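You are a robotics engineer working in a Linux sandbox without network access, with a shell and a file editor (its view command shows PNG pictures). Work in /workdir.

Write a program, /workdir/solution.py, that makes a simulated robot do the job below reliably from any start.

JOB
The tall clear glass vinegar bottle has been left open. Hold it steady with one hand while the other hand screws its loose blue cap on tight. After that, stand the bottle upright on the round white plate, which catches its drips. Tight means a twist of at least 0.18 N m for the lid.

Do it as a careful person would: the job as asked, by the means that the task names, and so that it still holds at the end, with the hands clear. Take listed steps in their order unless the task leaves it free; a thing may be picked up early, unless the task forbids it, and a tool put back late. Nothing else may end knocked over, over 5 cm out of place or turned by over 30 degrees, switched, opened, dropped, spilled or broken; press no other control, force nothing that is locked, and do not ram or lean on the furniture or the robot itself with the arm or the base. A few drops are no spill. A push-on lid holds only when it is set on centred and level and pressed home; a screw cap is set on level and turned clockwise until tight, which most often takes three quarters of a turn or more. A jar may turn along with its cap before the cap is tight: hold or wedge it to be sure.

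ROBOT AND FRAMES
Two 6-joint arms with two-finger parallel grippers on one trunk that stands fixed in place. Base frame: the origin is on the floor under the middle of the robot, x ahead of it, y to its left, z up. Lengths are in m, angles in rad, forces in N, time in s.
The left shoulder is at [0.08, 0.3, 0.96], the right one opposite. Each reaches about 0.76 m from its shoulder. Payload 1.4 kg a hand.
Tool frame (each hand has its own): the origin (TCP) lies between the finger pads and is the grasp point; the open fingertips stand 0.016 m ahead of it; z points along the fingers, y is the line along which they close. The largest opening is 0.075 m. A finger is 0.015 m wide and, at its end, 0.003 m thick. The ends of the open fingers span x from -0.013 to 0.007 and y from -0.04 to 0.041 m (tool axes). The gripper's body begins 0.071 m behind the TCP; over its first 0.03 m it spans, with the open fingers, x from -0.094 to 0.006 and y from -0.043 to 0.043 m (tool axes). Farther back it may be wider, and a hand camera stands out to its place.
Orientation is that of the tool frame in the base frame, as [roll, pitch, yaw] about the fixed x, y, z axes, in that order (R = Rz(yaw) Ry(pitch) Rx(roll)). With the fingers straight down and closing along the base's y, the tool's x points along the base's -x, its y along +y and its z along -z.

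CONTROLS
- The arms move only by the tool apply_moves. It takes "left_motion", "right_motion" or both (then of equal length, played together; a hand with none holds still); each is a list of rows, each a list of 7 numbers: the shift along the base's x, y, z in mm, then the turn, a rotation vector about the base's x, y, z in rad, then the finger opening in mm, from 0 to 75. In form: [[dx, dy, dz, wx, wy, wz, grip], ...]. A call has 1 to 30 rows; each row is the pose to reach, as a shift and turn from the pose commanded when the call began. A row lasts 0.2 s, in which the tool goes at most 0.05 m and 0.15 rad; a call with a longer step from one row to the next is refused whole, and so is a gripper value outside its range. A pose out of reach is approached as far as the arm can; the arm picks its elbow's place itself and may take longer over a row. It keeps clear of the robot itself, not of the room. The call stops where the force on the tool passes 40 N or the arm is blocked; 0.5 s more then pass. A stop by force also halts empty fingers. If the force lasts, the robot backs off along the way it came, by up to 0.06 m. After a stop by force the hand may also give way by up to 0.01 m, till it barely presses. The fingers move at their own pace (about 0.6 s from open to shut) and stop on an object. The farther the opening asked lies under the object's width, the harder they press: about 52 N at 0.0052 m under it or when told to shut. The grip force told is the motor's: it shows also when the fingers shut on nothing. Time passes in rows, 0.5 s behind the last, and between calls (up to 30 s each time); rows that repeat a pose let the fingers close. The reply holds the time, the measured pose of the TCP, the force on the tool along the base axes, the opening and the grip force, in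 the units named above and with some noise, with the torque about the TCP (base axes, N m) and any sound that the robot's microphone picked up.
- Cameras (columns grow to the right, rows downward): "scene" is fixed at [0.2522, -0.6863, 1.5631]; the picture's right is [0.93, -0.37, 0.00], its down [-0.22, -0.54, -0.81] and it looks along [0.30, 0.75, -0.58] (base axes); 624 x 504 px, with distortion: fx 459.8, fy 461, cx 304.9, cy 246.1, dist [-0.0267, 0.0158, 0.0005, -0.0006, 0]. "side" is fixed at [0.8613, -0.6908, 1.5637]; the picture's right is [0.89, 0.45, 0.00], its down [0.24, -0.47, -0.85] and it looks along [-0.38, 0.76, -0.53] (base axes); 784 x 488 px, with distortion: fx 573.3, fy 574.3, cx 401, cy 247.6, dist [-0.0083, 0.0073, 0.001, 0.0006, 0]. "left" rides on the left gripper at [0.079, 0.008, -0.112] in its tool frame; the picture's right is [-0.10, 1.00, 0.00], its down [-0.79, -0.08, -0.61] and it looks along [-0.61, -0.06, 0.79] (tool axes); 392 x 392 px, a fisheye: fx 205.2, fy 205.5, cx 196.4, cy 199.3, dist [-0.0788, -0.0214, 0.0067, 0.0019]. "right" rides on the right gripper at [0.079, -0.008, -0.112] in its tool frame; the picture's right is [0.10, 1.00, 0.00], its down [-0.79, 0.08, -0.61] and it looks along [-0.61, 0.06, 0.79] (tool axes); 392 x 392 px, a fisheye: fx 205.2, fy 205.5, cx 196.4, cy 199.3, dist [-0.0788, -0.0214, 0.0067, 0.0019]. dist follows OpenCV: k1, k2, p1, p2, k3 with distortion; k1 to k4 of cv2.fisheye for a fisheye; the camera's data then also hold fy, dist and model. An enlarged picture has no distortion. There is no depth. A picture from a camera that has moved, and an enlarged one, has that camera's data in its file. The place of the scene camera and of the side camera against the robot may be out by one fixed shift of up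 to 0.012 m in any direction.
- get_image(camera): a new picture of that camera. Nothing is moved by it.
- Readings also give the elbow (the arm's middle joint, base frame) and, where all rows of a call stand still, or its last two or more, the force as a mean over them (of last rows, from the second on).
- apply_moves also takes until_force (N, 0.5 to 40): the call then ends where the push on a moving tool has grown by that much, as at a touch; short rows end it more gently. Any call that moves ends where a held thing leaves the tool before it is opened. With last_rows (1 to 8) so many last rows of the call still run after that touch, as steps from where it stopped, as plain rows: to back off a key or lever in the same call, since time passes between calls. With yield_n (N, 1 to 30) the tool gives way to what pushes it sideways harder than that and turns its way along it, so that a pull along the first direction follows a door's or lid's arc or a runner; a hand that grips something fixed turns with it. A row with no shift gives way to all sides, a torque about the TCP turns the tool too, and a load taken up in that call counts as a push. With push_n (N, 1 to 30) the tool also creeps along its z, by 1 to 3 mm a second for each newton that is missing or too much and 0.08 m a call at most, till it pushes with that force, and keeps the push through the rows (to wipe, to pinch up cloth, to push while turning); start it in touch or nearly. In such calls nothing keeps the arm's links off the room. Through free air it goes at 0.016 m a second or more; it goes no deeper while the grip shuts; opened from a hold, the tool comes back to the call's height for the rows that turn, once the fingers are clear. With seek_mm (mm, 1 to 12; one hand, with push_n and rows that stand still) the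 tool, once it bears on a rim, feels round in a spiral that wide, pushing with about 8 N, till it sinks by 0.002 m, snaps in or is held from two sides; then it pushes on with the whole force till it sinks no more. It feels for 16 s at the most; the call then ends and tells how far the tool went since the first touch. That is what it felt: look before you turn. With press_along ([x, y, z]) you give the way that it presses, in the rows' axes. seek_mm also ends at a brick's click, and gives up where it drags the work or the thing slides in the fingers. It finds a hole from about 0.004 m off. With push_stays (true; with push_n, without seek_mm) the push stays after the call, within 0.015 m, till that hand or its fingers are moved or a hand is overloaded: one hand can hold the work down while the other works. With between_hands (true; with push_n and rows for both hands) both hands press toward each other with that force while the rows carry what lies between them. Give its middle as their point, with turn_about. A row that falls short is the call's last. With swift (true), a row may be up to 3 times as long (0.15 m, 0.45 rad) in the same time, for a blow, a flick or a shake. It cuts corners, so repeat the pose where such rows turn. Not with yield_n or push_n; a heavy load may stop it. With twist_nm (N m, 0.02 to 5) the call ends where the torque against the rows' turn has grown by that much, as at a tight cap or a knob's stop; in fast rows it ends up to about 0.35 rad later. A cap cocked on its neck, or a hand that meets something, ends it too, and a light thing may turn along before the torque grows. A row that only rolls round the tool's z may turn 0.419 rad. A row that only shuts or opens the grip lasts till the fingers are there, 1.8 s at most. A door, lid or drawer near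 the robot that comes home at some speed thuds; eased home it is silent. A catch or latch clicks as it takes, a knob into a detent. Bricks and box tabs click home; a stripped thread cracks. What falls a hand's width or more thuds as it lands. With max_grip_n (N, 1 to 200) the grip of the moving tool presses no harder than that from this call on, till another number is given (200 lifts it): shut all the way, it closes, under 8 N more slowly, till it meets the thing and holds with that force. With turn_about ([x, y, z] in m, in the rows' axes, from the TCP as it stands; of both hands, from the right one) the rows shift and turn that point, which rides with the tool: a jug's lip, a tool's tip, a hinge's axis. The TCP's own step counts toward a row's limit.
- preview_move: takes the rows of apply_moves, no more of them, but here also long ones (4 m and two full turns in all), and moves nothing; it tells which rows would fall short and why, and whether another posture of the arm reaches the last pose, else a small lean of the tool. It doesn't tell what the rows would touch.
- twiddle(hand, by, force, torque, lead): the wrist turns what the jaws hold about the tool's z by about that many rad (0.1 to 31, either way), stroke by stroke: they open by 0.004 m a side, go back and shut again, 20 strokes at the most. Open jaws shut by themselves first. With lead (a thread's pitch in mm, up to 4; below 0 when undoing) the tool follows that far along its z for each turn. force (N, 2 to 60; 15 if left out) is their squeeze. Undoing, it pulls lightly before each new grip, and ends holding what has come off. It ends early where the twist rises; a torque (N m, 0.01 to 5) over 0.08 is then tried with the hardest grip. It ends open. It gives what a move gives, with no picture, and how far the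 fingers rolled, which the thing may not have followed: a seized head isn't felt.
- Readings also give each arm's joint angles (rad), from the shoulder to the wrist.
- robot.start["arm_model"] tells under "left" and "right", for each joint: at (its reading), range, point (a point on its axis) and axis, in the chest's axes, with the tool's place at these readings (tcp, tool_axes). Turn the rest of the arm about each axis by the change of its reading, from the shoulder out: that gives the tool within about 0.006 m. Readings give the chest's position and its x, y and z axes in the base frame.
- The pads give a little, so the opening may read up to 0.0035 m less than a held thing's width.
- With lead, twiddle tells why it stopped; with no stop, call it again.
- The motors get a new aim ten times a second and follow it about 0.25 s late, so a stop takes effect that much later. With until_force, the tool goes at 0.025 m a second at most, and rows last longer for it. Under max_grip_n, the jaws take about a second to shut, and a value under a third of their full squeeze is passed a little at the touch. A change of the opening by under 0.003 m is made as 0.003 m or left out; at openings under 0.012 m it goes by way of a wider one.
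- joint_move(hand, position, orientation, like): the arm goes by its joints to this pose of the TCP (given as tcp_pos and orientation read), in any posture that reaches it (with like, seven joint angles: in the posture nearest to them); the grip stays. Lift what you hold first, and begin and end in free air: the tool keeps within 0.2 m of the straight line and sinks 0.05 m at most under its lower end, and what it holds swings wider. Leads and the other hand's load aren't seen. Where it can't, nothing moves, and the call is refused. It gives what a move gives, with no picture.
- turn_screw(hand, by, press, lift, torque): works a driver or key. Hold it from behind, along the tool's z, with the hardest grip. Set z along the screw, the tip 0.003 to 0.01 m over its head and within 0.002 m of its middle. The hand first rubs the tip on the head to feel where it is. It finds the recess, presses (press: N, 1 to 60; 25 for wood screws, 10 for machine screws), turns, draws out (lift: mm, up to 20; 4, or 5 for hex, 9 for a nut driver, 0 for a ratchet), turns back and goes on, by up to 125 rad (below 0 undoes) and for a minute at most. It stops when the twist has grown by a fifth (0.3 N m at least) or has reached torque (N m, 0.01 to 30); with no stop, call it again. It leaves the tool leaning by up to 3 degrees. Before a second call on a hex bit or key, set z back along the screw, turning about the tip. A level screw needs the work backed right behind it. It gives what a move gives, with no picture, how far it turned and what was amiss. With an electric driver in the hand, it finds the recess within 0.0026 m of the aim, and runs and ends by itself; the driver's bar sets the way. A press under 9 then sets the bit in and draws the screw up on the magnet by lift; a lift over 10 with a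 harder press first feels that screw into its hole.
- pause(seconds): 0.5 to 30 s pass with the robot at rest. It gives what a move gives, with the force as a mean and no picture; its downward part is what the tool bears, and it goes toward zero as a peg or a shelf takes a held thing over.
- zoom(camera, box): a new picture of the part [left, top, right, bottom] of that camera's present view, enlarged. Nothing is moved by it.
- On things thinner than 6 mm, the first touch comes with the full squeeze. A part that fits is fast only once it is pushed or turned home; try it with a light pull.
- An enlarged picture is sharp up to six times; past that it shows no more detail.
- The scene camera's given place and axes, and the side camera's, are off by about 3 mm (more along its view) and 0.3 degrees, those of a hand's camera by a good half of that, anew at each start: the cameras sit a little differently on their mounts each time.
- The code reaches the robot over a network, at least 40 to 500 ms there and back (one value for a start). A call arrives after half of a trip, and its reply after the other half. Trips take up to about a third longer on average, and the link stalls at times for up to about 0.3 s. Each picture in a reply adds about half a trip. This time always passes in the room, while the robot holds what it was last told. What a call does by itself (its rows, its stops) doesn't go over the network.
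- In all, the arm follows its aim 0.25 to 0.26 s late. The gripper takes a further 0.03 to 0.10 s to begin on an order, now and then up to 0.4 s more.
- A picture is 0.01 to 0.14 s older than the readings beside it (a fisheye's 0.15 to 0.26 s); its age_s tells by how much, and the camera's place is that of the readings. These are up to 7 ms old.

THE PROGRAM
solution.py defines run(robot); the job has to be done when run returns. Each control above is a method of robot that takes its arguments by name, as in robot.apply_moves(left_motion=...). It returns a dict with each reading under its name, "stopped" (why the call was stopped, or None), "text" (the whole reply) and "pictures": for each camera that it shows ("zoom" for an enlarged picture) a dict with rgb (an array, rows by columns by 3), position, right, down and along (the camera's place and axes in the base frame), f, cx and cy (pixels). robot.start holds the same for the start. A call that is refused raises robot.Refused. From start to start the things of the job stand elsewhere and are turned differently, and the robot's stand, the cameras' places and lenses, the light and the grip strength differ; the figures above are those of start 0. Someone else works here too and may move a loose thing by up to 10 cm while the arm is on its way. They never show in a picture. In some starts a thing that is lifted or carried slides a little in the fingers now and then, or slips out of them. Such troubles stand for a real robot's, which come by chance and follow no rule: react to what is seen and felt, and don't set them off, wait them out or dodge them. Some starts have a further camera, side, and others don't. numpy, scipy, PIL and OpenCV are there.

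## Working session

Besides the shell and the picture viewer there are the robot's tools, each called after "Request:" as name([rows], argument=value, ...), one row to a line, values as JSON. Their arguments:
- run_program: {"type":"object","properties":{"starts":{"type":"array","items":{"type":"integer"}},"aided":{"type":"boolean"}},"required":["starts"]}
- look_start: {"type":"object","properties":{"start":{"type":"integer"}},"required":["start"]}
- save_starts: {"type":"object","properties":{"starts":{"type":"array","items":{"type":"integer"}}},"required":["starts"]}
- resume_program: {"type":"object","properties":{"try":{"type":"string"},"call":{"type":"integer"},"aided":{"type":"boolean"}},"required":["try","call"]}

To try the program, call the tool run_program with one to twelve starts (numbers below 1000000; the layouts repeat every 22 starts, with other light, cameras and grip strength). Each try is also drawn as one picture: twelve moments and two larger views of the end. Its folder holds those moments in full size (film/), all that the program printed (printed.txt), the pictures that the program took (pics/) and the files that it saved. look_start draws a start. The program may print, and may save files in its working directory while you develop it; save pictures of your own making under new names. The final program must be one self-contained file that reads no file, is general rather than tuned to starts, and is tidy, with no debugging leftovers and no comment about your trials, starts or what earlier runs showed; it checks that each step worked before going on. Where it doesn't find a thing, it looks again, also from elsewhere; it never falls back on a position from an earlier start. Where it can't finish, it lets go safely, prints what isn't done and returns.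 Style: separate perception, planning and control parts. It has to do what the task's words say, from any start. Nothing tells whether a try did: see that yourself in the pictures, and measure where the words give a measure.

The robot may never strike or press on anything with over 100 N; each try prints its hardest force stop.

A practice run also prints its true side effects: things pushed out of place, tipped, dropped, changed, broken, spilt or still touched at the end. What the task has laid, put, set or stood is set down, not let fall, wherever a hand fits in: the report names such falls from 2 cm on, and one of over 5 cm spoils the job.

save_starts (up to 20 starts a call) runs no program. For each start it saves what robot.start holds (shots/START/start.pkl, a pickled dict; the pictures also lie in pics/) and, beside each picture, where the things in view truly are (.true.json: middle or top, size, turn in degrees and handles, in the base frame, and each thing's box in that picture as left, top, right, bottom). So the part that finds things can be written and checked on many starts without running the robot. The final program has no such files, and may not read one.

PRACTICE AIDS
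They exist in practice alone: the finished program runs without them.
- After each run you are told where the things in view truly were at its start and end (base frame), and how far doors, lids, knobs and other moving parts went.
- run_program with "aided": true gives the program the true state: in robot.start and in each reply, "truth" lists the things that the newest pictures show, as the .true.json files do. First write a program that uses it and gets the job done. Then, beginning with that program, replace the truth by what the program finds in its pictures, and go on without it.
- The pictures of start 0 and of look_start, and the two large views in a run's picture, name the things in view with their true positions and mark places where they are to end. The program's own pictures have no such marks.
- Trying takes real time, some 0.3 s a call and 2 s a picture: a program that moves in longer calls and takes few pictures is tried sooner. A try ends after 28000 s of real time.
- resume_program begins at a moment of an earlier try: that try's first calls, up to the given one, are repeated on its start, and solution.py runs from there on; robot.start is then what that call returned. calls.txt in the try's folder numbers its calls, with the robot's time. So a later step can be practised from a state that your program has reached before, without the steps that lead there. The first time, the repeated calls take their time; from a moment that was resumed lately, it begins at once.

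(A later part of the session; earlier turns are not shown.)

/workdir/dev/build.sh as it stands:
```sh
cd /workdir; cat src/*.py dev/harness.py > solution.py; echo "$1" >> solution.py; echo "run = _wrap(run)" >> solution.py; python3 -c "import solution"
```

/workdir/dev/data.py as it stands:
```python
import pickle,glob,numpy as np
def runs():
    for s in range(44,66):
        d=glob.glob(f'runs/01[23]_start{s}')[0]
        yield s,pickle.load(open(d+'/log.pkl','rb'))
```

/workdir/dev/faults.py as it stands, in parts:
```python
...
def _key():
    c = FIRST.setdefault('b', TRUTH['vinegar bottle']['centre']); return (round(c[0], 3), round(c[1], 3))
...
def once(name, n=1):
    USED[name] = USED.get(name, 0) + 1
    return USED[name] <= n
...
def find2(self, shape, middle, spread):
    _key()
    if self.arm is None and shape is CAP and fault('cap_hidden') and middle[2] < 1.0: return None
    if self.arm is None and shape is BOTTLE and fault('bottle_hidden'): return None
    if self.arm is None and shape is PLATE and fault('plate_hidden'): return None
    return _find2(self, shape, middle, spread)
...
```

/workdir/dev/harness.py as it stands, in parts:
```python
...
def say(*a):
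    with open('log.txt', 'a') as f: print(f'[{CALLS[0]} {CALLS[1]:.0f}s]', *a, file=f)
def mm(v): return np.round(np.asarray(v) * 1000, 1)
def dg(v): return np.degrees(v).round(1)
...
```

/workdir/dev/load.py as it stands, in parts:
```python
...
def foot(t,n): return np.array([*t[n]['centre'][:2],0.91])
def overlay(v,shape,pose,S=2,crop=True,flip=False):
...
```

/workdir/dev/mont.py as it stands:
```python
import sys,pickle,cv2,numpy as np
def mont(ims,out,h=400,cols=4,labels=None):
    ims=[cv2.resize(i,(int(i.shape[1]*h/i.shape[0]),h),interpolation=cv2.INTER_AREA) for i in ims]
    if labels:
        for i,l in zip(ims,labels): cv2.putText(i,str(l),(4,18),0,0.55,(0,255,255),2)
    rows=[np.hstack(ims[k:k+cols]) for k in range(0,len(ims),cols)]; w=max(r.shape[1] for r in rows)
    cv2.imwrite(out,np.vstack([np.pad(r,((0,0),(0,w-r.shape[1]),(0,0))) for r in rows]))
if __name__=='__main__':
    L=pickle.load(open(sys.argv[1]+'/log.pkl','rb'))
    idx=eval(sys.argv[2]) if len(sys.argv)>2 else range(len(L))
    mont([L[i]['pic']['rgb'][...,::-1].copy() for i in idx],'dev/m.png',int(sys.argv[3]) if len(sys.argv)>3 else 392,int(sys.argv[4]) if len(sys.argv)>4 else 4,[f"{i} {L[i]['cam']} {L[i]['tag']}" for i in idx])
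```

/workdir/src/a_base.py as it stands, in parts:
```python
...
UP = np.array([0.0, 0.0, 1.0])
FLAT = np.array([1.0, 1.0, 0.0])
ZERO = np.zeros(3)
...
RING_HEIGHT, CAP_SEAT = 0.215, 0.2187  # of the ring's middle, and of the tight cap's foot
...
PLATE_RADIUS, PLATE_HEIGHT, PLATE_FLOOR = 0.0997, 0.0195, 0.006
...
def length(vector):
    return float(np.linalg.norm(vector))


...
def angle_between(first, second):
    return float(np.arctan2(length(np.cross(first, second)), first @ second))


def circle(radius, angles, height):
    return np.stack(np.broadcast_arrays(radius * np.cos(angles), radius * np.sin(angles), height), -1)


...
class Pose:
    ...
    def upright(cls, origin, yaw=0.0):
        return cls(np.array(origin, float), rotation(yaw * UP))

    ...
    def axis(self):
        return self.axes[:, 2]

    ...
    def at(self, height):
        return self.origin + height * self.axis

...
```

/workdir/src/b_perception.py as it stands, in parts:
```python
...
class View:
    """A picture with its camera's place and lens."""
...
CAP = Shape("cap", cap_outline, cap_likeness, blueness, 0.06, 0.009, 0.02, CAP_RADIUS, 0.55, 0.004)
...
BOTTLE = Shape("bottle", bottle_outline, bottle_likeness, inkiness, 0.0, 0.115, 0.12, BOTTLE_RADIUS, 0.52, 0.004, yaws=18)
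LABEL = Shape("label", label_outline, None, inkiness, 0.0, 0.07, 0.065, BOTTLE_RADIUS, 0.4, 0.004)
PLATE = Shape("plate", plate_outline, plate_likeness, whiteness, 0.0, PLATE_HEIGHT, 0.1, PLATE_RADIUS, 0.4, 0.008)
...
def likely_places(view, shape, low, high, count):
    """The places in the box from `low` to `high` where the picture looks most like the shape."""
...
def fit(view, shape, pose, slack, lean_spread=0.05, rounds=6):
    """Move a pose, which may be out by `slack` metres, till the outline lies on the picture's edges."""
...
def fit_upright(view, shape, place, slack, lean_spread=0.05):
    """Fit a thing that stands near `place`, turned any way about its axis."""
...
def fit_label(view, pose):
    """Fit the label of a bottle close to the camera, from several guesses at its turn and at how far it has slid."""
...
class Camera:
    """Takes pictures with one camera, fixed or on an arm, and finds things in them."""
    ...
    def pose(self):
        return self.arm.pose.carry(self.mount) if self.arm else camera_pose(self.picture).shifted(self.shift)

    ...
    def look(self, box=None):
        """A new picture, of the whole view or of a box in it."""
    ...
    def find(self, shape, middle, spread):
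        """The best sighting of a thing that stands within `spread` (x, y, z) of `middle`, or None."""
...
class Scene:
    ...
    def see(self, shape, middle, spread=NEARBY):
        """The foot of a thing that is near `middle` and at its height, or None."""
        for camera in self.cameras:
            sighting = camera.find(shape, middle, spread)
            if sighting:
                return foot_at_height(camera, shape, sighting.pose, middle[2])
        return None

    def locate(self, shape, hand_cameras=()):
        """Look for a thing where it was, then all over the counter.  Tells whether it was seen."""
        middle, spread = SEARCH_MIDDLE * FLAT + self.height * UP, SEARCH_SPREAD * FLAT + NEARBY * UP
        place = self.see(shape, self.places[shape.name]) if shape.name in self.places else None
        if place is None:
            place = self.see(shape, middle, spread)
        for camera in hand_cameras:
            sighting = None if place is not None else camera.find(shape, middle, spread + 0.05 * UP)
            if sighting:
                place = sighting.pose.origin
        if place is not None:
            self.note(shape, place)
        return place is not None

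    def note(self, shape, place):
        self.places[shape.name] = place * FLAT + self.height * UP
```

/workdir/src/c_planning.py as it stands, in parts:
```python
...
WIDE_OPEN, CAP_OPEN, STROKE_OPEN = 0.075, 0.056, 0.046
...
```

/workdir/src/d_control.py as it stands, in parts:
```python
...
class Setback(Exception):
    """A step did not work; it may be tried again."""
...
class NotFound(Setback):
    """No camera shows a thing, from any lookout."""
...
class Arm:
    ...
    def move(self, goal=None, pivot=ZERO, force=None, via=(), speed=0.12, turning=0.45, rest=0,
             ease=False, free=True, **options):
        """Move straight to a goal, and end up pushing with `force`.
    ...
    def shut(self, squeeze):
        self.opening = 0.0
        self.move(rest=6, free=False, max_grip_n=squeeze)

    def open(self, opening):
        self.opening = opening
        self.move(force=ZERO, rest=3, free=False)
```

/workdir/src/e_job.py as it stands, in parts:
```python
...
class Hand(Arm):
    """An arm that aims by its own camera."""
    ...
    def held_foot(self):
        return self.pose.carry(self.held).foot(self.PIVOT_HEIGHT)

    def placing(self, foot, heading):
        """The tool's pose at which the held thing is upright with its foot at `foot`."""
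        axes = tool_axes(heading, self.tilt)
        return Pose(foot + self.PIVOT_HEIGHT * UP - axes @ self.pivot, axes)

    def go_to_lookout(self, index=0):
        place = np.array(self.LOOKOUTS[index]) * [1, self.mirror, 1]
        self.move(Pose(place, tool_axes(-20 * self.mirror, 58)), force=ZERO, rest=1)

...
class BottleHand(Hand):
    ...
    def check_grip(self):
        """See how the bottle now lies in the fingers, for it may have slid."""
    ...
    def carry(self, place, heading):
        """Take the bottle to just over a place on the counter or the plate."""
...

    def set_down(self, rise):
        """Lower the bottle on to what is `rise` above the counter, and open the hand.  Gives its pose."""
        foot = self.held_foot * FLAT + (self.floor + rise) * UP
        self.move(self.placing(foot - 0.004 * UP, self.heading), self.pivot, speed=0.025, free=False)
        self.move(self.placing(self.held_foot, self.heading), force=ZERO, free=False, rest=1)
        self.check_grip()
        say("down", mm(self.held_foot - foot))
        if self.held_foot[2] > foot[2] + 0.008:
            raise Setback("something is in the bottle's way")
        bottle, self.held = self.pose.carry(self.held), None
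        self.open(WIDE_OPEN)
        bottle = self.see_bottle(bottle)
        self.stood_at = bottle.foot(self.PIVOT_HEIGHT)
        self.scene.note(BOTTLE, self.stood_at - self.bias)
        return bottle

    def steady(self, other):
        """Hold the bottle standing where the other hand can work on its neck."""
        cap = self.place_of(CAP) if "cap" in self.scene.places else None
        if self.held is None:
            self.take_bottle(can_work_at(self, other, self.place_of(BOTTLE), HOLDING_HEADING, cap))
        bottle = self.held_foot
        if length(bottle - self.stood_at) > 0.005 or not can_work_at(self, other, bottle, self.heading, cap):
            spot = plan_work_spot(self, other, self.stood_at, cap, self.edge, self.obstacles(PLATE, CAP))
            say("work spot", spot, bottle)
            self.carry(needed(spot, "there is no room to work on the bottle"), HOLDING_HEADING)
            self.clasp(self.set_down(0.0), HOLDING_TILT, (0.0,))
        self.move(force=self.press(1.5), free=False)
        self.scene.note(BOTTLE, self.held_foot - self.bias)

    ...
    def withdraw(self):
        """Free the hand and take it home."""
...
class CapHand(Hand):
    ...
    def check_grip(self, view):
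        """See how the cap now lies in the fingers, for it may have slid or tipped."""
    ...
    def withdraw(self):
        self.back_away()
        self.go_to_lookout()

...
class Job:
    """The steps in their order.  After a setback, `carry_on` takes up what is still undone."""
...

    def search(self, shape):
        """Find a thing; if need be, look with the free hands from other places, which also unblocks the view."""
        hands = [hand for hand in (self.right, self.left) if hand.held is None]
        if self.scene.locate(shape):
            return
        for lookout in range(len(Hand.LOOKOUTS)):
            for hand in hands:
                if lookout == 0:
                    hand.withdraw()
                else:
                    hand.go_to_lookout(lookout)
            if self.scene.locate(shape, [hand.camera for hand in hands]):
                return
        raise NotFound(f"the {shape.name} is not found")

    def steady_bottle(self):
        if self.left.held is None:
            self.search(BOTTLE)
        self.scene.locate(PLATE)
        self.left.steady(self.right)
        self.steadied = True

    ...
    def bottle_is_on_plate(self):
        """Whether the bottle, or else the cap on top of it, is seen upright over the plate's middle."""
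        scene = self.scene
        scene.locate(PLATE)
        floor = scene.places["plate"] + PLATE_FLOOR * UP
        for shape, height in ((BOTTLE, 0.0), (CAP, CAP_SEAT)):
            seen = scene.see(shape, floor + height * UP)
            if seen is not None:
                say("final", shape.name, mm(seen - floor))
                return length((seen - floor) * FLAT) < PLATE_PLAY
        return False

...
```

```bash
cd /workdir && cat > dev/t_plate.py <<'EOF'
from load import *
ims=[];labs=[]
for d in sorted(glob.glob('runs/029_start*')+glob.glob('runs/030_start*')+['runs/031_start120']):
    L=pickle.load(open(d+'/log.pkl','rb')); T=open(d+'/log.txt').read().splitlines()
    n=int([l for l in T if 's] plate' in l][-1][1:].split()[0])
    l=[l for l in L if l['cam']=='left' and l['n']<=n][-1]
    v=View(l['pic'],l['gains'],Pose(*l['pose'])); t=l['truth']
    lab=max([f for f in l['fits'] if f[0]=='label'],key=lambda f:f[3]); b=Pose(lab[1],lab[2]).foot(0.115)
    tb=np.array([*t['vinegar bottle']['centre'][:2],t['vinegar bottle']['foot_top_z'][0]]); tp=foot(t,'side plate')
    want=b+tp-tb; guess=b*FLAT+want[2]*UP
    out=[]
    t0=time.time()
    places=likely_places(v,PLATE,guess-[0.12,0.12,0.01],guess+[0.12,0.12,0.01],4)
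    fits=[fit_upright(v,PLATE,p,0.016) for p in places]
    s0=fit_upright(v,PLATE,guess,0.016)
    best=max(fits,key=support_of) if fits else s0
    print(d[-12:],f"direct {s0.support:.2f}",np.round(1000*(s0.pose.origin-want),1),f"search {best.support:.2f}",np.round(1000*(best.pose.origin-want),1),np.degrees(best.pose.axis[:2]).round(1),[round(f.support,2) for f in fits],round(time.time()-t0,1))
    ims.append(overlay(v,PLATE,best.pose,crop=False,flip=True)); labs.append(d[-3:])
mont(ims[:7]+ims[-1:],'dev/m.png',380,4,labs[:7]+labs[-1:])
EOF
python3 dev/t_plate.py
```

```text
029_start100 direct 0.38 [ 33.9 -32.1  11.7] search 0.41 [ 25.2 -39.1  13.3] [ 5.9 -2.5] [np.float64(0.38), np.float64(0.4), np.float64(0.41), np.float64(0.39)] 0.2
029_start101 direct 0.42 [ 48.1 -34.6   7.8] search 0.42 [ 59.7 -65.4  -9.8] [ 4.6 -5.5] [np.float64(0.35), np.float64(0.42), np.float64(0.38), np.float64(0.39)] 0.2
029_start102 direct 0.41 [ 23.5 -35.4  10.5] search 0.41 [ 21.  -35.   12.5] [ 5.  -4.8] [np.float64(0.4), np.float64(0.4), np.float64(0.36), np.float64(0.41)] 0.1
029_start103 direct 0.36 [ 45.  -57.3   2.5] search 0.40 [ 21.1 -49.9  17.8] [ 6.9 -2.4] [np.float64(0.35), np.float64(0.4), np.float64(0.36), np.float64(0.28)] 0.2
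029_start104 direct 0.42 [ 31.3 -41.2   4.9] search 0.43 [ 32.2 -32.3   9.6] [ 2.8 -8.2] [np.float64(0.41), np.float64(0.43), np.float64(0.36), np.float64(0.42)] 0.2
029_start105 direct 0.36 [ 49.3 -48.3   0.3] search 0.38 [ 10.7 -37.   24.5] [5.7 0.2] [np.float64(0.35), np.float64(0.28), np.float64(0.38), np.float64(0.32)] 0.2
029_start106 direct 0.22 [ 20.3 -15.4  -3.1] search 0.39 [ 31.1 -46.8   6.1] [ 5.9 -8.1] [np.float64(0.2), np.float64(0.38), np.float64(0.39), np.float64(0.22)] 0.2
029_start107 direct 0.35 [ 31.2 -34.4  10.8] search 0.44 [149.6 -73.1 -42.7] [ 3.1 -4.5] [np.float64(0.35), np.float64(0.35), np.float64(0.35), np.float64(0.44)] 0.2
029_start108 direct 0.28 [ 29.4 -42.7   9.6] search 0.42 [ 19.4 -40.6  17.8] [ 4.8 -3.4] [np.float64(0.38), np.float64(0.42), np.float64(0.38), np.float64(0.39)] 0.2
029_start109 direct 0.13 [16.1 -9.5 -1.3] search 0.40 [191.5 -89.3 -53.9] [6.3 0.2] [np.float64(0.06), np.float64(0.19), np.float64(0.4), np.float64(0.39)] 0.2
029_start110 direct 0.35 [ 46.1 -42.6   2.3] search 0.36 [ 39.7 -44.3   5.4] [ 6.2 -3.2] [np.float64(0.36), np.float64(0.36), np.float64(0.32), 0.0] 0.2
029_start111 direct 0.32 [ 35.4 -34.8   3.4] search 0.28 [ 34.6 -44.5  -4. ] [ 6.3 -7.8] [np.float64(0.25), np.float64(0.24), np.float64(0.26), np.float64(0.28)] 0.2
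030_start112 direct 0.35 [ 48.6 -56.8  -2.5] search 0.32 [ 56.3 -69.8 -13.7] [ 3.1 -5.3] [np.float64(0.28), np.float64(0.32), np.float64(0.32), np.float64(0.32)] 0.2
030_start113 direct 0.40 [ 22.3 -46.4   9.2] search 0.41 [ 15.3 -48.   12. ] [ 6.7 -2.8] [np.float64(0.39), np.float64(0.37), np.float64(0.4), np.float64(0.41)] 0.2
030_start114 direct 0.39 [ 13.  -35.1  34.7] search 0.38 [  46.3 -120.6  -14.3] [-5.9 -0.4] [np.float64(0.29), np.float64(0.38), np.float64(0.36), np.float64(0.37)] 0.2
030_start115 direct 0.42 [ 29.6 -44.9   7.9] search 0.46 [ 27.9 -37.7  13.8] [ 2.6 -4.9] [np.float64(0.46), np.float64(0.41), np.float64(0.44), np.float64(0.39)] 0.2
030_start116 direct 0.33 [ 36.4 -56.2  -1.1] search 0.42 [ 40.6 -31.3  10.7] [ 0.7 -8.6] [np.float64(0.38), np.float64(0.33), np.float64(0.42), np.float64(0.31)] 0.2
030_start117 direct 0.23 [ 54.3 -58.2  -3.8] search 0.42 [ 35.  -37.4  13.6] [ 3.1 -6.9] [np.float64(0.4), np.float64(0.42), np.float64(0.32), np.float64(0.41)] 0.2
030_start118 direct 0.37 [ 28.9 -40.9  13.1] search 0.42 [ 36.4 -38.6  10. ] [ 1.9 -7.5] [np.float64(0.33), np.float64(0.42), np.float64(0.38), np.float64(0.33)] 0.2
030_start119 direct 0.31 [ 51.8 -62.4  -9.2] search 0.34 [ 12.4 -41.8  37.1] [3.  5.3] [np.float64(0.34), np.float64(0.22), np.float64(0.29), np.float64(0.34)] 0.2
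030_start120 direct 0.28 [ 42.8 -38.3   1.3] search 0.35 [ 12.3 -51.9  28.3] [10.   9.1] [np.float64(0.35), np.float64(0.28), np.float64(0.35), np.float64(0.27)] 0.2
030_start121 direct 0.37 [ 31.  -41.9  10.1] search 0.37 [ 32.1 -41.9   9.8] [ 5.3 -3.2] [np.float64(0.37), np.float64(0.31), np.float64(0.37), np.float64(0.36)] 0.2
030_start127 direct 0.27 [ 50.  -47.7  -6.8] search 0.40 [ 10.9 -43.9  23.5] [7.7 1. ] [np.float64(0.28), np.float64(0.4), np.float64(0.32), np.float64(0.39)] 0.2
030_start128 direct 0.47 [ 17.7 -41.   19.7] search 0.47 [ 19.  -40.8  18.1] [ 4.6 -1.2] [np.float64(0.3), np.float64(0.32), np.float64(0.47), np.float64(0.33)] 0.2
031_start120 direct 0.19 [ 85.4 -93.2   2.8] search 0.31 [ 17.6 -83.   36. ] [-0.5 -0.2] [np.float64(0.3), np.float64(0.31), np.float64(0.3), np.float64(0.3)] 0.2
```

View /workdir/dev/m.png

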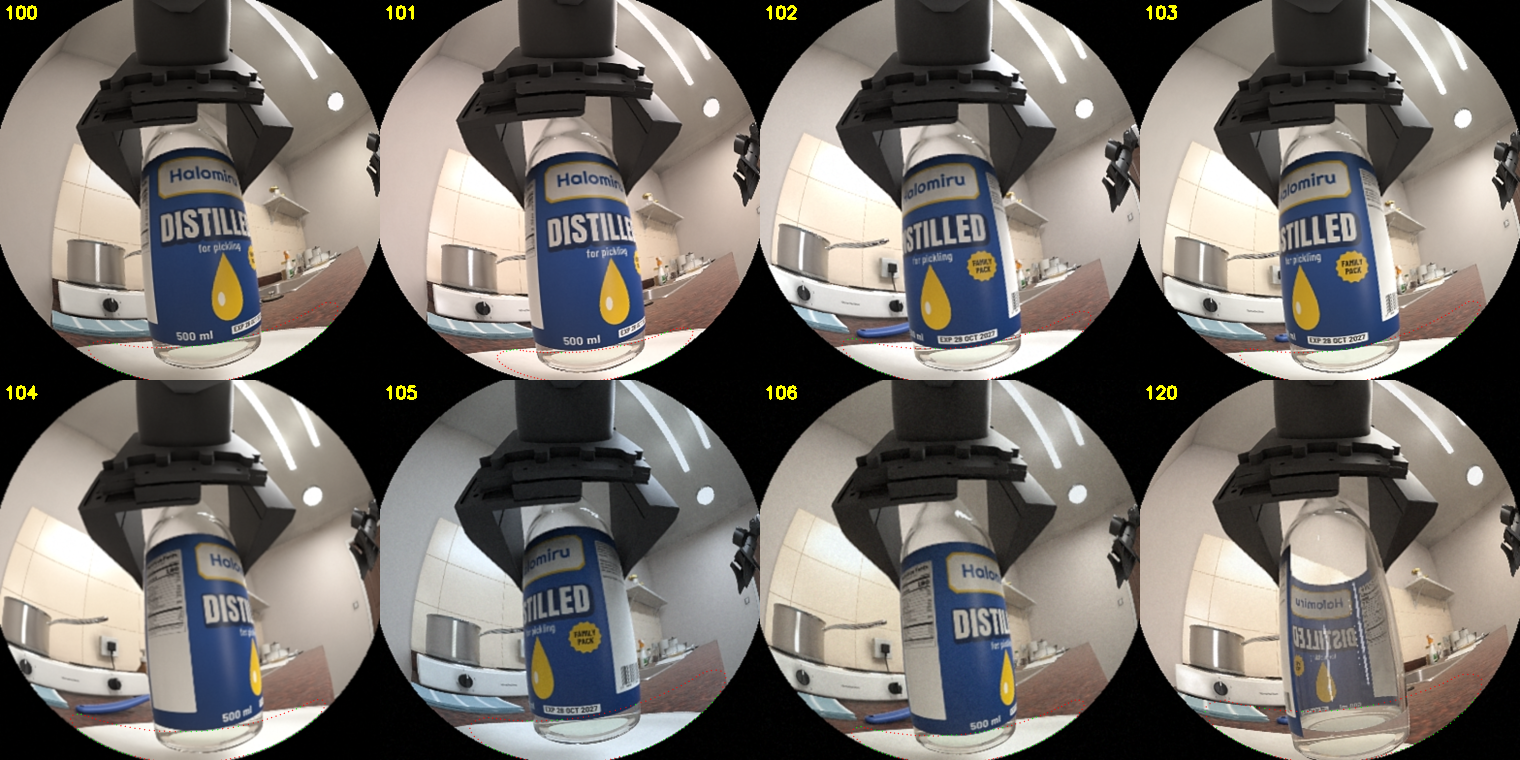

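```bash
cd /workdir && python3 - <<'EOF'
p='src/e_job.py'; s=open(p).read()
old=s[s.index("    def set_down(self, rise):"):s.index("    def steady(self, other):")]
new='''    def set_down(self, rise):
        """Lower the bottle on to what is `rise` above the counter, and open the hand.  Gives its pose.

        If it lands too high, or tips as the fingers open, it stays in the hand.
        """
        foot = self.held_foot * FLAT + (self.floor + rise) * UP
        self.move(self.placing(foot - 0.004 * UP, self.heading), self.pivot, speed=0.025, free=False)
        self.move(self.placing(self.held_foot, self.heading), force=ZERO, free=False, rest=1)
        self.check_grip()
        say("down", mm(self.held_foot - foot))
        if self.held_foot[2] > foot[2] + 0.004:
            raise Setback("something is in the bottle's way")
        before = self.pose.carry(self.held)
        self.open(WIDE_OPEN)
        sighting = fit_label(self.camera.look(), before)
        say("released", round(sighting.support, 2), dg(angle_between(sighting.pose.axis, before.axis)), TRUTH.get("vinegar bottle", {}).get("tilt"))
        if sighting.support < LABEL.least_support or angle_between(sighting.pose.axis, before.axis) > np.radians(4):
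            self.shut(self.FULL_SQUEEZE)
            raise Setback("the bottle does not stand level")
        self.held, self.stood_at = None, sighting.pose.foot(self.PIVOT_HEIGHT)
        self.scene.note(BOTTLE, self.stood_at - self.bias)
        return sighting.pose

'''
s=s.replace(old,new)
old=s[s.index("    def search(self, shape):"):s.index("    def steady_bottle(self):")]
new='''    def search(self, shape):
        """Find a thing.  If need be the free hands move out of the view, and at last look for it themselves."""
        hands = [hand for hand in (self.right, self.left) if hand.held is None]
        if self.scene.locate(shape):
            return
        for hand in hands:
            hand.withdraw()
        for hand_cameras in ([], [hand.camera for hand in hands]):
            for lookout in Hand.LOOKOUTS:
                for hand in hands:
                    hand.go_to_lookout(lookout)
                if self.scene.locate(shape, hand_cameras):
                    return
        raise NotFound(f"the {shape.name} is not found")

'''
s=s.replace(old,new)
s=s.replace('''    def go_to_lookout(self, index=0):
        place = np.array(self.LOOKOUTS[index]) * [1, self.mirror, 1]
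''','''    def go_to_lookout(self, lookout=LOOKOUTS[0]):
        place = np.array(lookout) * [1, self.mirror, 1]
''')
s=s.replace('''        scene = self.scene
        scene.locate(PLATE)
        floor = scene.places["plate"] + PLATE_FLOOR * UP
        for shape, height in ((BOTTLE, 0.0), (CAP, CAP_SEAT)):
            seen = scene.see(''','''        self.search(PLATE)
        floor = self.scene.places["plate"] + PLATE_FLOOR * UP
        for shape, height in ((BOTTLE, 0.0), (CAP, CAP_SEAT)):
            seen = self.scene.see(''')
open(p,'w').write(s)
p='src/b_perception.py'; s=open(p).read()
old=s[s.index("        for camera in hand_cameras:\n            sighting = None if"):s.index("        if place is not None:\n            self.note(shape, place)")]
new='''        if place is None:
            sightings = filter(None, [camera.find(shape, middle, spread + 0.05 * UP) for camera in hand_cameras])
            best = max(sightings, key=support_of, default=None)
            place = best.pose.origin if best and best.support > 0.6 else None
'''
s=s.replace(old,new)
open(p,'w').write(s)
EOF
cat > dev/t_rel.py <<'EOF'
from load import *
for d in sorted(glob.glob('runs/02[89]_start*')+glob.glob('runs/03*_start*')):
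    T=open(d+'/log.txt').read().splitlines(); import re
    for i,l in enumerate(T):
        if 's] down' in l and 'in hand' in T[i+1]:
            f=lambda l:(np.array([float(x) for x in re.findall(r'\[([^\]]*)\]',l)[2].split()]),float(l.split('] ')[3].split()[0]))
            (a,qa),(b,qb)=f(T[i-1]),f(T[i+1]); print(f"{np.linalg.norm(a-b):.1f}/{qb:.2f}",end='  ')
EOF
python3 dev/t_rel.py
```

```text
3.3/0.73  0.4/0.67  0.7/0.88  0.4/0.87  1.1/0.64  0.4/0.69  1.5/0.96  1.0/1.00  0.4/1.00  0.5/1.00  1.1/1.00  0.6/0.92  0.8/0.95  0.6/0.93  1.9/0.95  0.9/1.00  0.3/0.95  1.2/0.99  1.3/0.85  1.1/0.88  1.0/0.91  1.1/0.86  0.8/0.95  1.0/1.00  1.0/0.93  0.3/0.77  0.6/0.82  0.6/0.89  0.8/1.00  0.9/0.77  0.5/0.95  0.9/0.94  2.4/0.68  0.6/0.71  1.7/0.96  0.2/0.98  0.4/1.00  0.6/0.86  0.6/0.88  0.4/0.90  0.7/0.91  0.7/0.91  2.3/0.97  0.7/0.89  1.0/0.95  0.9/1.00  0.3/0.75  0.1/0.95  1.0/0.93  1.1/1.00  0.6/0.88  4.9/0.48  0.7/0.90  0.9/0.85  
```

```bash
cd /workdir && cat >> dev/faults.py <<'EOF'
STALE = {(0.598, -0.043): [0, -0.045, 0], (0.613, -0.085): [-0.04, -0.045, 0], (0.624, -0.102): [0, -0.09, 0], (0.635, -0.072): [0, -0.12, 0]}
FAULTS = {(0.544, 0.077): 'plate_hidden'}
_stand = Job.stand_bottle_on_plate; BLIND = [None]
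def stand(self):
    if _key() in STALE and once('stale'):
        self.scene.places['plate'] = self.scene.places['plate'] + STALE[_key()]; BLIND[0] = self.left; say('FAULT stale')
    _stand(self)
def find3(self, shape, middle, spread):
    if shape is PLATE and BLIND[0] is not None and BLIND[0].held is not None: return None
    return find2(self, shape, middle, spread)
Job.stand_bottle_on_plate, Camera.find = stand, find3
EOF
sh dev/build.sh "$(cat dev/faults.py)"
```

```text
(no output)
```

Request:
run_program(starts=[113,114,117,119,120], aided=true)

```text
start 113: the program ran to its end; ended at 263 s after 208 calls; force stops 0; side effects: none; picture: runs/032_start113/film.png
truly, at the start (base frame, m): vinegar bottle middle [0.598, -0.043, 1.026], turned -158.0 degrees; side plate middle [0.658, 0.151, 0.92], turned 168.0 degrees; lid middle [0.64, -0.18, 0.919], turned -90.0 degrees
truly, at the end (base frame, m): vinegar bottle middle [0.662, 0.133, 1.033], turned -162.0 degrees; side plate middle [0.658, 0.151, 0.92], turned 168.0 degrees; lid middle [0.662, 0.133, 1.144], turned 61.0 degrees
truly, parts that move: right hot plate heat dial turns from 210 (shut) to 0 (open) degrees: 210 at the start, 210 to 210 on the way, 210 at the end; left hot plate heat dial turns from 210 (shut) to 0 (open) degrees: 210 at the start, 210 to 210 on the way, 210 at the end
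Setback: the bottle is not seen standing in the plate's middle.
Done: the cap is tight and the bottle stands on the plate.

start 114: the program ran to its end; ended at 459 s after 473 calls; force stops 0; side effects: vinegar broken; spilled 60 ml or g; something was spilt; picture: runs/032_start114/film.png
truly, at the start (base frame, m): vinegar bottle middle [0.613, -0.085, 1.026], turned 76.0 degrees; side plate middle [0.631, 0.21, 0.92], turned 40.0 degrees; lid middle [0.64, -0.23, 0.919], turned -90.0 degrees; sink plug middle [0.84, -0.25, 0.924], turned -90.0 degrees
truly, at the end (base frame, m): vinegar bottle middle [8.351, -7.674, -59.898], turned 117.0 degrees; side plate middle [0.632, 0.209, 0.92], turned 38.0 degrees
truly, parts that move: right hot plate heat dial turns from 210 (shut) to 0 (open) degrees: 210 at the start, 210 to 210 on the way, 210 at the end; left hot plate heat dial turns from 210 (shut) to 0 (open) degrees: 210 at the start, 210 to 210 on the way, 210 at the end
Setback: the bottle is not seen standing in the plate's middle.
Setback: the bottle is not found.
Setback: the bottle is not found.
Setback: the bottle is not found.
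Not done: the bottle is not known to stand on the plate.

start 117: the program ran to its end; ended at 460 s after 516 calls; force stops 0; side effects: vinegar tipped; picture: runs/032_start117/film.png
truly, at the start (base frame, m): vinegar bottle middle [0.635, -0.072, 1.026], turned -110.0 degrees; side plate middle [0.678, 0.232, 0.92], turned 5.0 degrees; lid middle [0.64, -0.23, 0.919], turned -90.0 degrees; sink plug middle [0.84, -0.25, 0.924], turned -90.0 degrees
truly, at the end (base frame, m): vinegar bottle middle [0.765, -0.011, 0.954], turned -136.0 degrees; side plate middle [0.681, 0.233, 0.92], turned 1.0 degrees
truly, parts that move: right hot plate heat dial turns from 210 (shut) to 0 (open) degrees: 210 at the start, 210 to 210 on the way, 210 at the end; left hot plate heat dial turns from 210 (shut) to 0 (open) degrees: 210 at the start, 210 to 210 on the way, 210 at the end
Setback: something is in the bottle's way.
Setback: the bottle does not stand level.
Setback: the bottle is not found.
Setback: the bottle is not found.
Setback: the bottle is not found.
Not done: the bottle is not known to stand on the plate.

start 119: the program ran to its end; ended at 357 s after 357 calls; force stops 0; side effects: vinegar/cap on the floor; vinegar broken; spilled 60 ml or g; vinegar was dropped, not set down; something was spilt; vinegar bottle was let fall 6094 cm into its place; picture: runs/032_start119/film.png
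truly, at the start (base frame, m): vinegar bottle middle [0.624, -0.102, 1.026], turned 12.0 degrees; side plate middle [0.678, 0.186, 0.92], turned -159.0 degrees; lid middle [0.69, -0.18, 0.919], turned -90.0 degrees
truly, at the end (base frame, m): side plate middle [0.671, 0.169, 0.92], turned 178.0 degrees
truly, parts that move: right hot plate heat dial turns from 210 (shut) to 0 (open) degrees: 210 at the start, 210 to 210 on the way, 210 at the end; left hot plate heat dial turns from 210 (shut) to 0 (open) degrees: 210 at the start, 210 to 210 on the way, 210 at the end
Setback: something is in the bottle's way.
Setback: the bottle is not seen standing in the plate's middle.
Setback: the bottle is not found.
Setback: the bottle is not found.
Setback: the bottle is not found.
Not done: the bottle is not known to stand on the plate.

start 120: the program ran to its end; ended at 231 s after 183 calls; force stops 0; side effects: none; picture: runs/032_start120/film.png
truly, at the start (base frame, m): vinegar bottle middle [0.544, 0.077, 1.026], turned 63.0 degrees; side plate middle [0.575, 0.285, 0.92], turned -127.0 degrees; lid middle [0.59, -0.13, 0.919], turned -90.0 degrees; sink plug middle [0.79, -0.15, 0.924], turned -90.0 degrees; pan cupboard door middle [0.515, 0.129, 0.51], turned to 0.0 degrees (shut 0.0, open 108.0); dish cloth middle [0.837, 0.305, 0.916], its own corners [[0.782, 0.204, 0.913], [0.786, 0.204, 0.919], [0.788, 0.404, 0.919], [0.784, 0.404, 0.913]], 52% lying open
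truly, at the end (base frame, m): vinegar bottle middle [0.58, 0.283, 1.033], turned 83.0 degrees; side plate middle [0.575, 0.285, 0.92], turned -127.0 degrees; lid middle [0.58, 0.283, 1.144], turned 85.0 degrees
truly, parts that move: pan cupboard door turns from 0 (shut) to 108 (open) degrees: 0 at the start, 0 to 0 on the way, 0 at the end; right hot plate heat dial turns from 210 (shut) to 0 (open) degrees: 210 at the start, 210 to 210 on the way, 210 at the end; left hot plate heat dial turns from 210 (shut) to 0 (open) degrees: 210 at the start, 210 to 210 on the way, 210 at the end
Done: the cap is tight and the bottle stands on the plate.
```

```bash
cd /workdir && for s in 113 114 117 119; do echo == $s; sed -n '/FAULT stale/,$p' runs/032_start$s/log.txt | grep -v "^ \|find\|^<" | cut -c1-170 | head -34; done
```

```text
== 113
[148 192s] FAULT stale
[149 192s] aligned [-10.3  -2.    0. ] True
[149 192s] plate [0.6538 0.1066 0.9175] [ -59.3 -149.    -0.8]
[150 192s] bottle in hand [ 1.8 -0.6 -4.5] [-0.9  1.6] 1.0 foot [ 0.5944 -0.0421  0.9165] true [ 0.6   -0.043  0.91 ] 0
[151 195s] carry [ 0.5  0.2 -6.2] 4.0 lead [ 1.  -3.7 50.4] [-3.  -7.7 55.8] 9.0
[152 195s] bottle in hand [ 1.6 -0.7 -4.3] [-0.1  1.7] 1.0 foot [ 0.595  -0.0422  0.9459] true [ 0.599 -0.044  0.935] 1
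[153 198s] carry [ 1.6 -0.6 -1.9] 4.3 lead [-0.  -2.5 50.4] [-4.  -6.5 55.8] 9.1
[154 198s] bottle in hand [ 1.5 -1.  -4.3] [-0.9  1.8] 1.0 foot [ 0.5958 -0.0429  0.9503] true [ 0.6   -0.045  0.94 ] 1
[155 202s] carry [ 1.7 -1.4  4.3] 4.5 lead [ 1.5  1.8 38. ] [-1.6 -2.8 43.3] 7.9
[156 202s] bottle in hand [ 2.1 -0.2 -4.6] [-1.9  2.2] 1.0 foot [0.6559 0.106  0.9557] true [0.659 0.101 0.949] 1
[158 202s] aligned [-10.3  -2.    0. ] False
[158 202s] plate [0.6538 0.1066 0.9175] [ 2.1 -0.7 38.2]
[161 207s] bottle in hand [ 2.  -0.4 -4.3] [-0.5  1.7] 1.0 foot [0.6579 0.1063 0.9243] true [0.661 0.102 0.919] 1
[161 207s] down [2.  0.3 0.8]
[163 209s] released 1.0 4.0 5
[168 216s] final bottle [ -5.4 -45.5   0. ]
[168 216s] SETBACK Traceback (most recent call last):

[176 222s] final bottle [ -5.2 -45.6   0. ]
[179 228s]    learn misfit [ 7.5 12.8  1.3] [0.6 1.2] offsets [ 0.2  0.4  0.3 -0.3  0.1 -0.6] foot [0.658  0.1064 0.9171]
[181 231s]    learn misfit [-4.1  4.9  4.6] [-1.4  3.7] offsets [-0.   0.4  0.3  0.5  0.8  0.2] foot [0.6566 0.1095 0.9158]
[183 233s]    learn misfit [-3.4  0.3  2.3] [-1.1  3.3] offsets [-0.1  0.4  0.2  1.2  1.   0.9] foot [0.6549 0.1102 0.9145]
[185 235s] bottle in hand [-2.8 -1.3 31.3] [-1.9  4. ] 1.0 foot [0.6517 0.11   0.9161] true [0.657 0.11  0.915] 5
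[188 238s] bottle in hand [ 1.1 -0.3 -4.7] [-2.1  4.4] 1.0 foot [0.6508 0.1098 0.9165] true [0.657 0.11  0.915] 5
[190 241s] bottle in hand [ 1.  -0.1 -4.8] [-2.1  4.5] 1.0 foot [0.6514 0.1104 0.9165] true [0.657 0.11  0.915] 5
[190 241s] clasp -50.0 84.0 0.0636 58.8 tilt 81.69962144724865 2.5 bias [-12.4   7.1   0. ]
[191 241s] aligned [-10.8 -11.3  -0. ] True
[191 241s] plate [0.6535 0.1422 0.9105] [ -2.1 -31.8   6. ]
[192 241s] bottle in hand [ 1.  -0.1 -4.8] [-2.   4.5] 1.0 foot [0.6514 0.1104 0.9165] true [0.657 0.11  0.915] 5
[193 245s] carry [ 1.4  0.1 -3.2] 4.2 lead [ 1.4 -2.6 42.2] [ 0.3 -4.4 52.9] 8.8
[194 245s] bottle in hand [ 1.2 -0.  -4.7] [-0.3  2.4] 1.0 foot [0.6528 0.1105 0.9416] true [0.658 0.112 0.938] 4
[195 248s] carry [ 2.8  1.5 -1.9] 4.4 lead [ 0.8 -0.8 41.1] [-0.4 -2.5 51.6] 8.6
[196 248s] bottle in hand [ 1.2 -0.4 -4.3] [-0.7  2.5] 1.0 foot [0.6563 0.1433 0.943 ] true [0.661 0.141 0.939] 4
[198 248s] aligned [-10.8 -11.3  -0. ] False
== 114
[146 196s] FAULT stale
[148 196s] aligned [ 0.9 -4.1  0. ] False
[148 196s] plate [0.5865 0.1571 0.9184] [  21.3 -248.4   -0.7]
[149 196s] bottle in hand [-0.2  0.9 -3.9] [ 2.5 -1.7] 0.7 foot [ 0.6083 -0.0916  0.9185] true [ 0.615 -0.085  0.91 ] 1
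[150 200s] carry [ 1. -0. -8.] 4.0 lead [-2.4 -1.7 55.6] [-1.2 -5.3 70.2] 11.2
[151 200s] bottle in hand [ 0.5  1.3 -4.3] [ 2.2 -1. ] 0.71 foot [ 0.6092 -0.0911  0.9443] true [ 0.615 -0.086  0.932] 1
[152 202s] carry [ 1.9  0.3 -2.7] 4.4 lead [-3.8 -2.  55.9] [-2.7 -5.6 70.5] 11.6
[153 202s] bottle in hand [ 0.1  0.7 -4.8] [ 1.4 -0.4] 0.72 foot [ 0.6094 -0.0913  0.9507] true [ 0.616 -0.087  0.939] 0
[154 208s] carry [ 0.5 -0.1  0.6] 4.5 lead [ 1.1  0.7 35.3] [ 3.7 -1.3 47.1] 7.8
[155 208s] bottle in hand [ 3.6  1.4 -7.9] [-0.1 -0.5] 0.74 foot [0.5853 0.16   0.9502] true [0.591 0.163 0.943] 1
[157 208s] aligned [ 0.9 -4.1  0. ] False
[157 208s] plate [0.5865 0.1571 0.9184] [-1.1  2.9 31.8]
[160 213s] bottle in hand [ 6.6  1.  -9.6] [ 0.7 -1. ] 0.75 foot [0.5863 0.1629 0.9271] true [0.592 0.166 0.923] 1
[160 213s] down [1.  2.9 2.7]
[162 215s] released 0.78 3.7 3
[164 221s] SOUND crash, thud, thud
[170 221s] SETBACK Traceback (most recent call last):

[270 293s] SETBACK Traceback (most recent call last):

[370 370s] SETBACK Traceback (most recent call last):

[470 447s] SETBACK Traceback (most recent call last):

== 117
[144 181s] FAULT stale
[145 181s] aligned [-5.9  4.9  0. ] True
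[145 181s] plate [0.6774 0.1111 0.9128] [ -41.7 -184.8   -0.9]
[146 181s] bottle in hand [ 1.8  0.9 -3.5] [-0.7  1.1] 1.0 foot [ 0.6355 -0.0735  0.912 ] true [ 0.637 -0.073  0.91 ] 0
[147 184s] carry [ 1.7  0.5 -5.5] 4.0 lead [-1.  -3.4 53.1] [-3.8 -4.  57.8] 7.9
[148 184s] bottle in hand [ 1.6  1.  -3.6] [0.2 0.7] 1.0 foot [ 0.6373 -0.073   0.9419] true [ 0.638 -0.073  0.936] 1
[149 186s] carry [ 1.3  0.  -4.4] 4.3 lead [-1.  -3.1 55.9] [-3.8 -3.7 60.6] 8.3
[150 186s] bottle in hand [ 2.   1.  -3.3] [-0.1  0.9] 1.0 foot [ 0.6369 -0.0736  0.9425] true [ 0.638 -0.073  0.936] 1
[151 191s] carry [0.7 1.6 3.8] 4.5 lead [ 2.4 -0.4 40.5] [-0.4 -1.6 45.2] 7.1
[152 191s] bottle in hand [ 1.8  0.6 -3.4] [-1.  1.] 1.0 foot [0.6777 0.1126 0.9513] true [0.677 0.109 0.949] 1
[154 191s] aligned [-4.9  6.   0. ] True
[154 191s] plate [0.6784 0.1123 0.9128] [-0.6  0.3 38.5]
[157 196s] bottle in hand [ 1.6  1.  -3.5] [-0.7  1. ] 1.0 foot [0.6792 0.1112 0.9286] true [0.679 0.108 0.928] 1
[157 196s] down [ 1.5 -1.4  9.8]
[157 196s] SETBACK Traceback (most recent call last):

[161 199s] aligned [-4.9  6.   0. ] False
[161 199s] plate [0.6784 0.1123 0.9128] [ 0.9 -1.1 15.6]
[164 203s] bottle in hand [ 1.8  0.9 -3.4] [-0.7  1.5] 1.0 foot [0.6783 0.1079 0.9161] true [0.678 0.105 0.915] 1
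[164 203s] down [-0.9 -3.3 -2.7]
[165 205s] SOUND thud
[166 205s] released 0.0 0.0 84
[167 208s] SETBACK Traceback (most recent call last):

[285 288s] SETBACK Traceback (most recent call last):

[399 368s] SETBACK Traceback (most recent call last):

[513 448s] SETBACK Traceback (most recent call last):

== 119
[149 177s] FAULT stale
[151 177s] aligned [-7.1  3.9  0. ] True
[151 177s] plate [0.6811 0.0958 0.9124] [ -55.4 -198.7   -1. ]
[152 177s] bottle in hand [-0.2  1.1 -6.1] [ 0.  -0.5] 0.88 foot [ 0.6255 -0.1026  0.9115] true [ 0.624 -0.101  0.91 ] 0
[153 181s] carry [ -0.   -0.1 -10.6] 4.0 lead [ 0.5 -3.  59.8] [-0.5 -3.5 60.6] 9.1
[154 181s] bottle in hand [-0.1  1.  -5.5] [ 0.8 -1.1] 0.84 foot [ 0.6258 -0.1031  0.9361] true [ 0.624 -0.101  0.931] 1
[155 183s] carry [ 1.4  0.4 -2.6] 4.5 lead [-0.9 -2.9 59.3] [-1.9 -3.4 60. ] 9.2
[156 183s] bottle in hand [ 0.1  0.7 -5.9] [-0.3 -0.4] 0.86 foot [ 0.6264 -0.102   0.9441] true [ 0.624 -0.101  0.939] 0
[157 188s] carry [ 1.   0.5 10.6] 4.7 lead [ 2.  -0.1 37. ] [ 1.2 -0.9 37.8] 7.4
[158 188s] bottle in hand [ 0.5  1.1 -6.4] [-1.7 -0.4] 0.87 foot [0.6822 0.097  0.9571] true [0.678 0.096 0.955] 1
[159 190s] carry [-0.5 -0.5 -0.3] 4.0 lead [ 2.7 -0.8 40.5] [ 2.  -1.7 41.3] 7.7
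[160 190s] bottle in hand [-0.3  1.1 -6.2] [ 0.4 -0.8] 0.86 foot [0.6809 0.0951 0.9474] true [0.677 0.097 0.945] 1
[161 190s] aligned [-6.3  0.4  0. ] True
[161 190s] plate [0.682  0.0924 0.9124] [-1.1  2.8 35. ]
[164 194s] bottle in hand [-0.3  1.1 -6.1] [ 0.1 -0.5] 0.87 foot [0.6826 0.0952 0.9302] true [0.679 0.096 0.93 ] 1
[164 194s] down [ 1.8  0.  11.8]
[164 194s] SETBACK Traceback (most recent call last):

[167 197s] aligned [-7.4 -0.6  0. ] True
[167 197s] plate [0.6809 0.0913 0.9124] [ 1.7  3.9 17.8]
[170 200s] bottle in hand [ 0.1  1.2 -6.6] [-0.4 -0.2] 0.87 foot [0.6811 0.0928 0.9183] true [0.677 0.094 0.918] 1
[170 200s] down [-1.5 -2.4 -0.1]
[172 202s] released 0.73 3.6 6
[174 208s] SOUND crash, thud, thud
[183 208s] SETBACK Traceback (most recent call last):

[240 254s] SETBACK Traceback (most recent call last):

[297 302s] SETBACK Traceback (most recent call last):

[354 349s] SETBACK Traceback (most recent call last):
```

```bash
cd /workdir && cat > dev/t_hover.py <<'EOF'
import glob,re
for d in sorted(glob.glob('runs/02[5-9]_start*')+glob.glob('runs/030_start*')):
    T=open(d+'/log.txt').read().splitlines(); out=[]; cur=[]
    if not any('] aligned' in l for l in T): continue
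    on=False
    for l in T:
        if '] aligned' in l: on=True; cur=[]
        m=re.search(r'find (\w+) plate (NONE|.* q ([\d.]+))',l)
        if on and m: cur.append(m.group(1)[:2]+':'+(m.group(3) or '--'))
        if 's] plate' in l: on=False; out.append(' '.join(cur))
    print(d[-12:],' | '.join(out[-2:]))
EOF
python3 dev/t_hover.py; python3 - <<'EOF'
import pickle,numpy as np
for i in range(22):
    s=pickle.load(open(f'/workdir/shots/{i}/start.pkl','rb')); print(i,np.round(s['pictures']['scene']['position'],2),np.round(s['pictures']['side']['position'],2))
EOF
```

```text
/025_start72 sc:1.00 | sc:0.50
/025_start77 sc:-- si:0.54 | sc:-- si:0.53
/025_start87 sc:0.63 | sc:0.63
/025_start88 sc:-- si:-- sc:-- si:-- | sc:-- si:-- sc:-- si:--
/026_start92 sc:-- si:0.56 | sc:0.71
/026_start93 sc:-- si:1.00 | sc:0.88
/027_start77 sc:0.57 | sc:0.81
/027_start89 sc:0.45 | sc:0.88
/028_start72 sc:1.00 | sc:0.47
/028_start77 sc:0.53 | sc:0.81
/028_start88 sc:-- si:-- sc:-- si:-- | sc:0.80
/028_start94 sc:1.00 | sc:0.51
/028_start95 sc:1.00 | sc:0.57
/028_start96 sc:-- si:0.57 | sc:0.87
029_start100 sc:1.00 | sc:-- si:0.61
029_start101 sc:1.00 | sc:0.47
029_start102 sc:0.43 | sc:0.87
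029_start103 sc:1.00 | sc:0.55
029_start104 sc:-- si:0.43 | sc:0.88
029_start105 sc:1.00 | sc:-- si:0.72
029_start106 sc:-- si:1.00 | sc:0.89
029_start107 sc:1.00 | sc:-- si:0.88
029_start108 sc:1.00 | sc:0.50
029_start109 sc:0.89 | sc:0.80
029_start110 sc:-- si:0.51 | sc:0.75
029_start111 sc:0.66 | sc:0.88
030_start112 sc:0.91 | sc:0.87
030_start113 sc:1.00 | sc:0.51
030_start114 sc:0.83 | sc:0.74
030_start115 sc:1.00 | sc:0.51
030_start116 sc:1.00 | sc:0.60
030_start117 sc:0.98 | sc:-- sc:--
030_start118 sc:0.90 | sc:0.88
030_start119 sc:-- sc:-- | sc:0.88
030_start120 sc:1.00 | sc:0.53
030_start121 sc:0.45 | sc:0.88
030_start127 sc:1.00 | sc:0.62
030_start128 sc:0.42 | sc:0.88
0 [ 0.25 -0.69  1.56] [ 0.86 -0.69  1.56]
1 [ 0.17 -0.93  1.82] [0.13 0.53 1.66]
2 [ 0.23 -0.62  1.64] [1.11 0.47 1.59]
3 [0.58 0.58 1.79] [-0.12  0.73  1.84]
4 [0.24 0.6  1.72] [ 1.17 -0.44  1.59]
5 [0.05 0.   1.51] [ 0.17 -0.63  2.1 ]
6 [ 0.09 -0.5   1.66] [1.1  0.5  1.66]
7 [0.24 0.66 1.65] [1.03 0.57 1.68]
8 [ 1.09 -0.46  1.64] [1.08 0.26 1.78]
9 [ 0.16 -0.5   1.72] [0.75 0.5  1.85]
10 [0.07 0.78 2.06] [0.65 0.65 1.8 ]
11 [ 0.11 -0.74  1.99] [ 0.71 -0.58  1.75]
12 [0.18 0.66 1.72] [0.91 0.58 1.82]
13 [0.13 0.37 1.82] [ 0.15 -0.36  1.82]
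14 [ 0.4  -0.71  1.58] [1.03 0.45 1.59]
15 [0.24 0.6  1.73] [-0.19 -0.93  2.23]
16 [ 0.2  -0.49  1.74] [-0.25 -1.08  2.02]
17 [0.92 0.71 1.64] [0.09 0.62 1.64]
18 [ 0.12 -0.86  1.87] [ 0.78 -0.66  1.66]
19 [ 0.8  -0.54  1.82] [0.36 0.79 1.57]
20 [0.22 0.42 1.82] [ 0.45 -0.51  1.82]
21 [0.7  0.71 1.73] [ 1.03 -0.57  1.65]
```

```bash
cd /workdir && cat > dev/t_conf.py <<'EOF'
from load import *
import re
ims=[];labs=[]
for d in sorted(glob.glob('runs/02[5-9]_start*')+glob.glob('runs/030_start*')):
    T=open(d+'/log.txt').read().splitlines(); on=False; ns=[]
    for l in T:
        if '] aligned' in l: on=True
        m=re.search(r'\[(\d+) .*find (\w+) plate (NONE|.* q 0.[45])',l)
        if on and m: ns.append((int(m.group(1)),m.group(2),m.group(3)[-6:]))
        if 's] plate' in l: on=False
    if not ns: continue
    L=pickle.load(open(d+'/log.pkl','rb'))
    for n,cam,res in ns[-3:]:
        if res!='NONE': continue
        ls=[l for l in L if l['cam']==cam and l['n']<=n]; l=ls[-1]
        prev=[f for m in ls[:-1] for f in m['fits'] if f[0]=='plate' and f[3]>0.6]
        if not prev: continue
        place=prev[-1][1]; v=View(l['pic'],l['gains'],Pose(*l['pose']))
        def conf(p):
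            s=fit(v,PLATE,Pose.upright(p),0.004,0.005); ray=s.pose.at(PLATE.middle)-v.eye
            return s,length(s.pose.origin+ray*(p[2]-s.pose.origin[2])/ray[2]-p)
        s,dist=conf(place)
        fake=[conf(place+circle(r,a,0)) for r in (0.03,0.05,0.075,0.1) for a in np.arange(12)*np.pi/6]
        print(d[-12:],n,cam,f"true q {s.support:.2f} d {dist*1000:.1f} dz {1000*(s.pose.origin[2]-place[2]):.0f} | fakes within 12mm max q {max([f.support for f,dd in fake if dd<0.012] or [0]):.2f}")
        ims.append(overlay(v,PLATE,s.pose)); labs.append(f"{d[-3:]} {n} {cam}")
mont(ims[:24],'dev/m.png',240,6,labs[:24])
EOF
python3 dev/t_conf.py
```

```text
/025_start77 214 scene true q 0.42 d 0.6 dz 4 | fakes within 12mm max q 0.13
/025_start88 269 side true q 0.33 d 5.1 dz -2 | fakes within 12mm max q 0.12
/025_start88 274 scene true q 0.00 d 0.0 dz 0 | fakes within 12mm max q 0.00
/025_start88 279 side true q 0.00 d 0.0 dz 0 | fakes within 12mm max q 0.00
/026_start93 162 scene true q 0.44 d 0.1 dz -2 | fakes within 12mm max q 0.13
/028_start88 143 side true q 0.36 d 5.1 dz -1 | fakes within 12mm max q 0.12
/028_start88 148 scene true q 0.00 d 0.0 dz 0 | fakes within 12mm max q 0.00
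/028_start88 153 side true q 0.18 d 5.7 dz -8 | fakes within 12mm max q 0.00
/028_start96 164 scene true q 0.39 d 0.6 dz 3 | fakes within 12mm max q 0.17
029_start100 183 scene true q 0.39 d 0.1 dz 1 | fakes within 12mm max q 0.08
029_start104 165 scene true q 0.41 d 0.2 dz -0 | fakes within 12mm max q 0.15
029_start105 187 scene true q 0.37 d 0.6 dz 6 | fakes within 12mm max q 0.09
029_start106 201 scene true q 0.40 d 0.5 dz 6 | fakes within 12mm max q 0.13
029_start106 232 scene true q 0.37 d 1.4 dz -8 | fakes within 12mm max q 0.17
029_start107 179 scene true q 0.31 d 0.7 dz -4 | fakes within 12mm max q 0.11
029_start110 180 scene true q 0.32 d 2.6 dz -22 | fakes within 12mm max q 0.16
030_start117 163 scene true q 0.38 d 0.2 dz 2 | fakes within 12mm max q 0.10
030_start117 168 scene true q 0.00 d 0.0 dz 0 | fakes within 12mm max q 0.00
030_start119 138 scene true q 0.33 d 0.3 dz 1 | fakes within 12mm max q 0.15
030_start119 143 scene true q 0.00 d 0.0 dz 0 | fakes within 12mm max q 0.00
```

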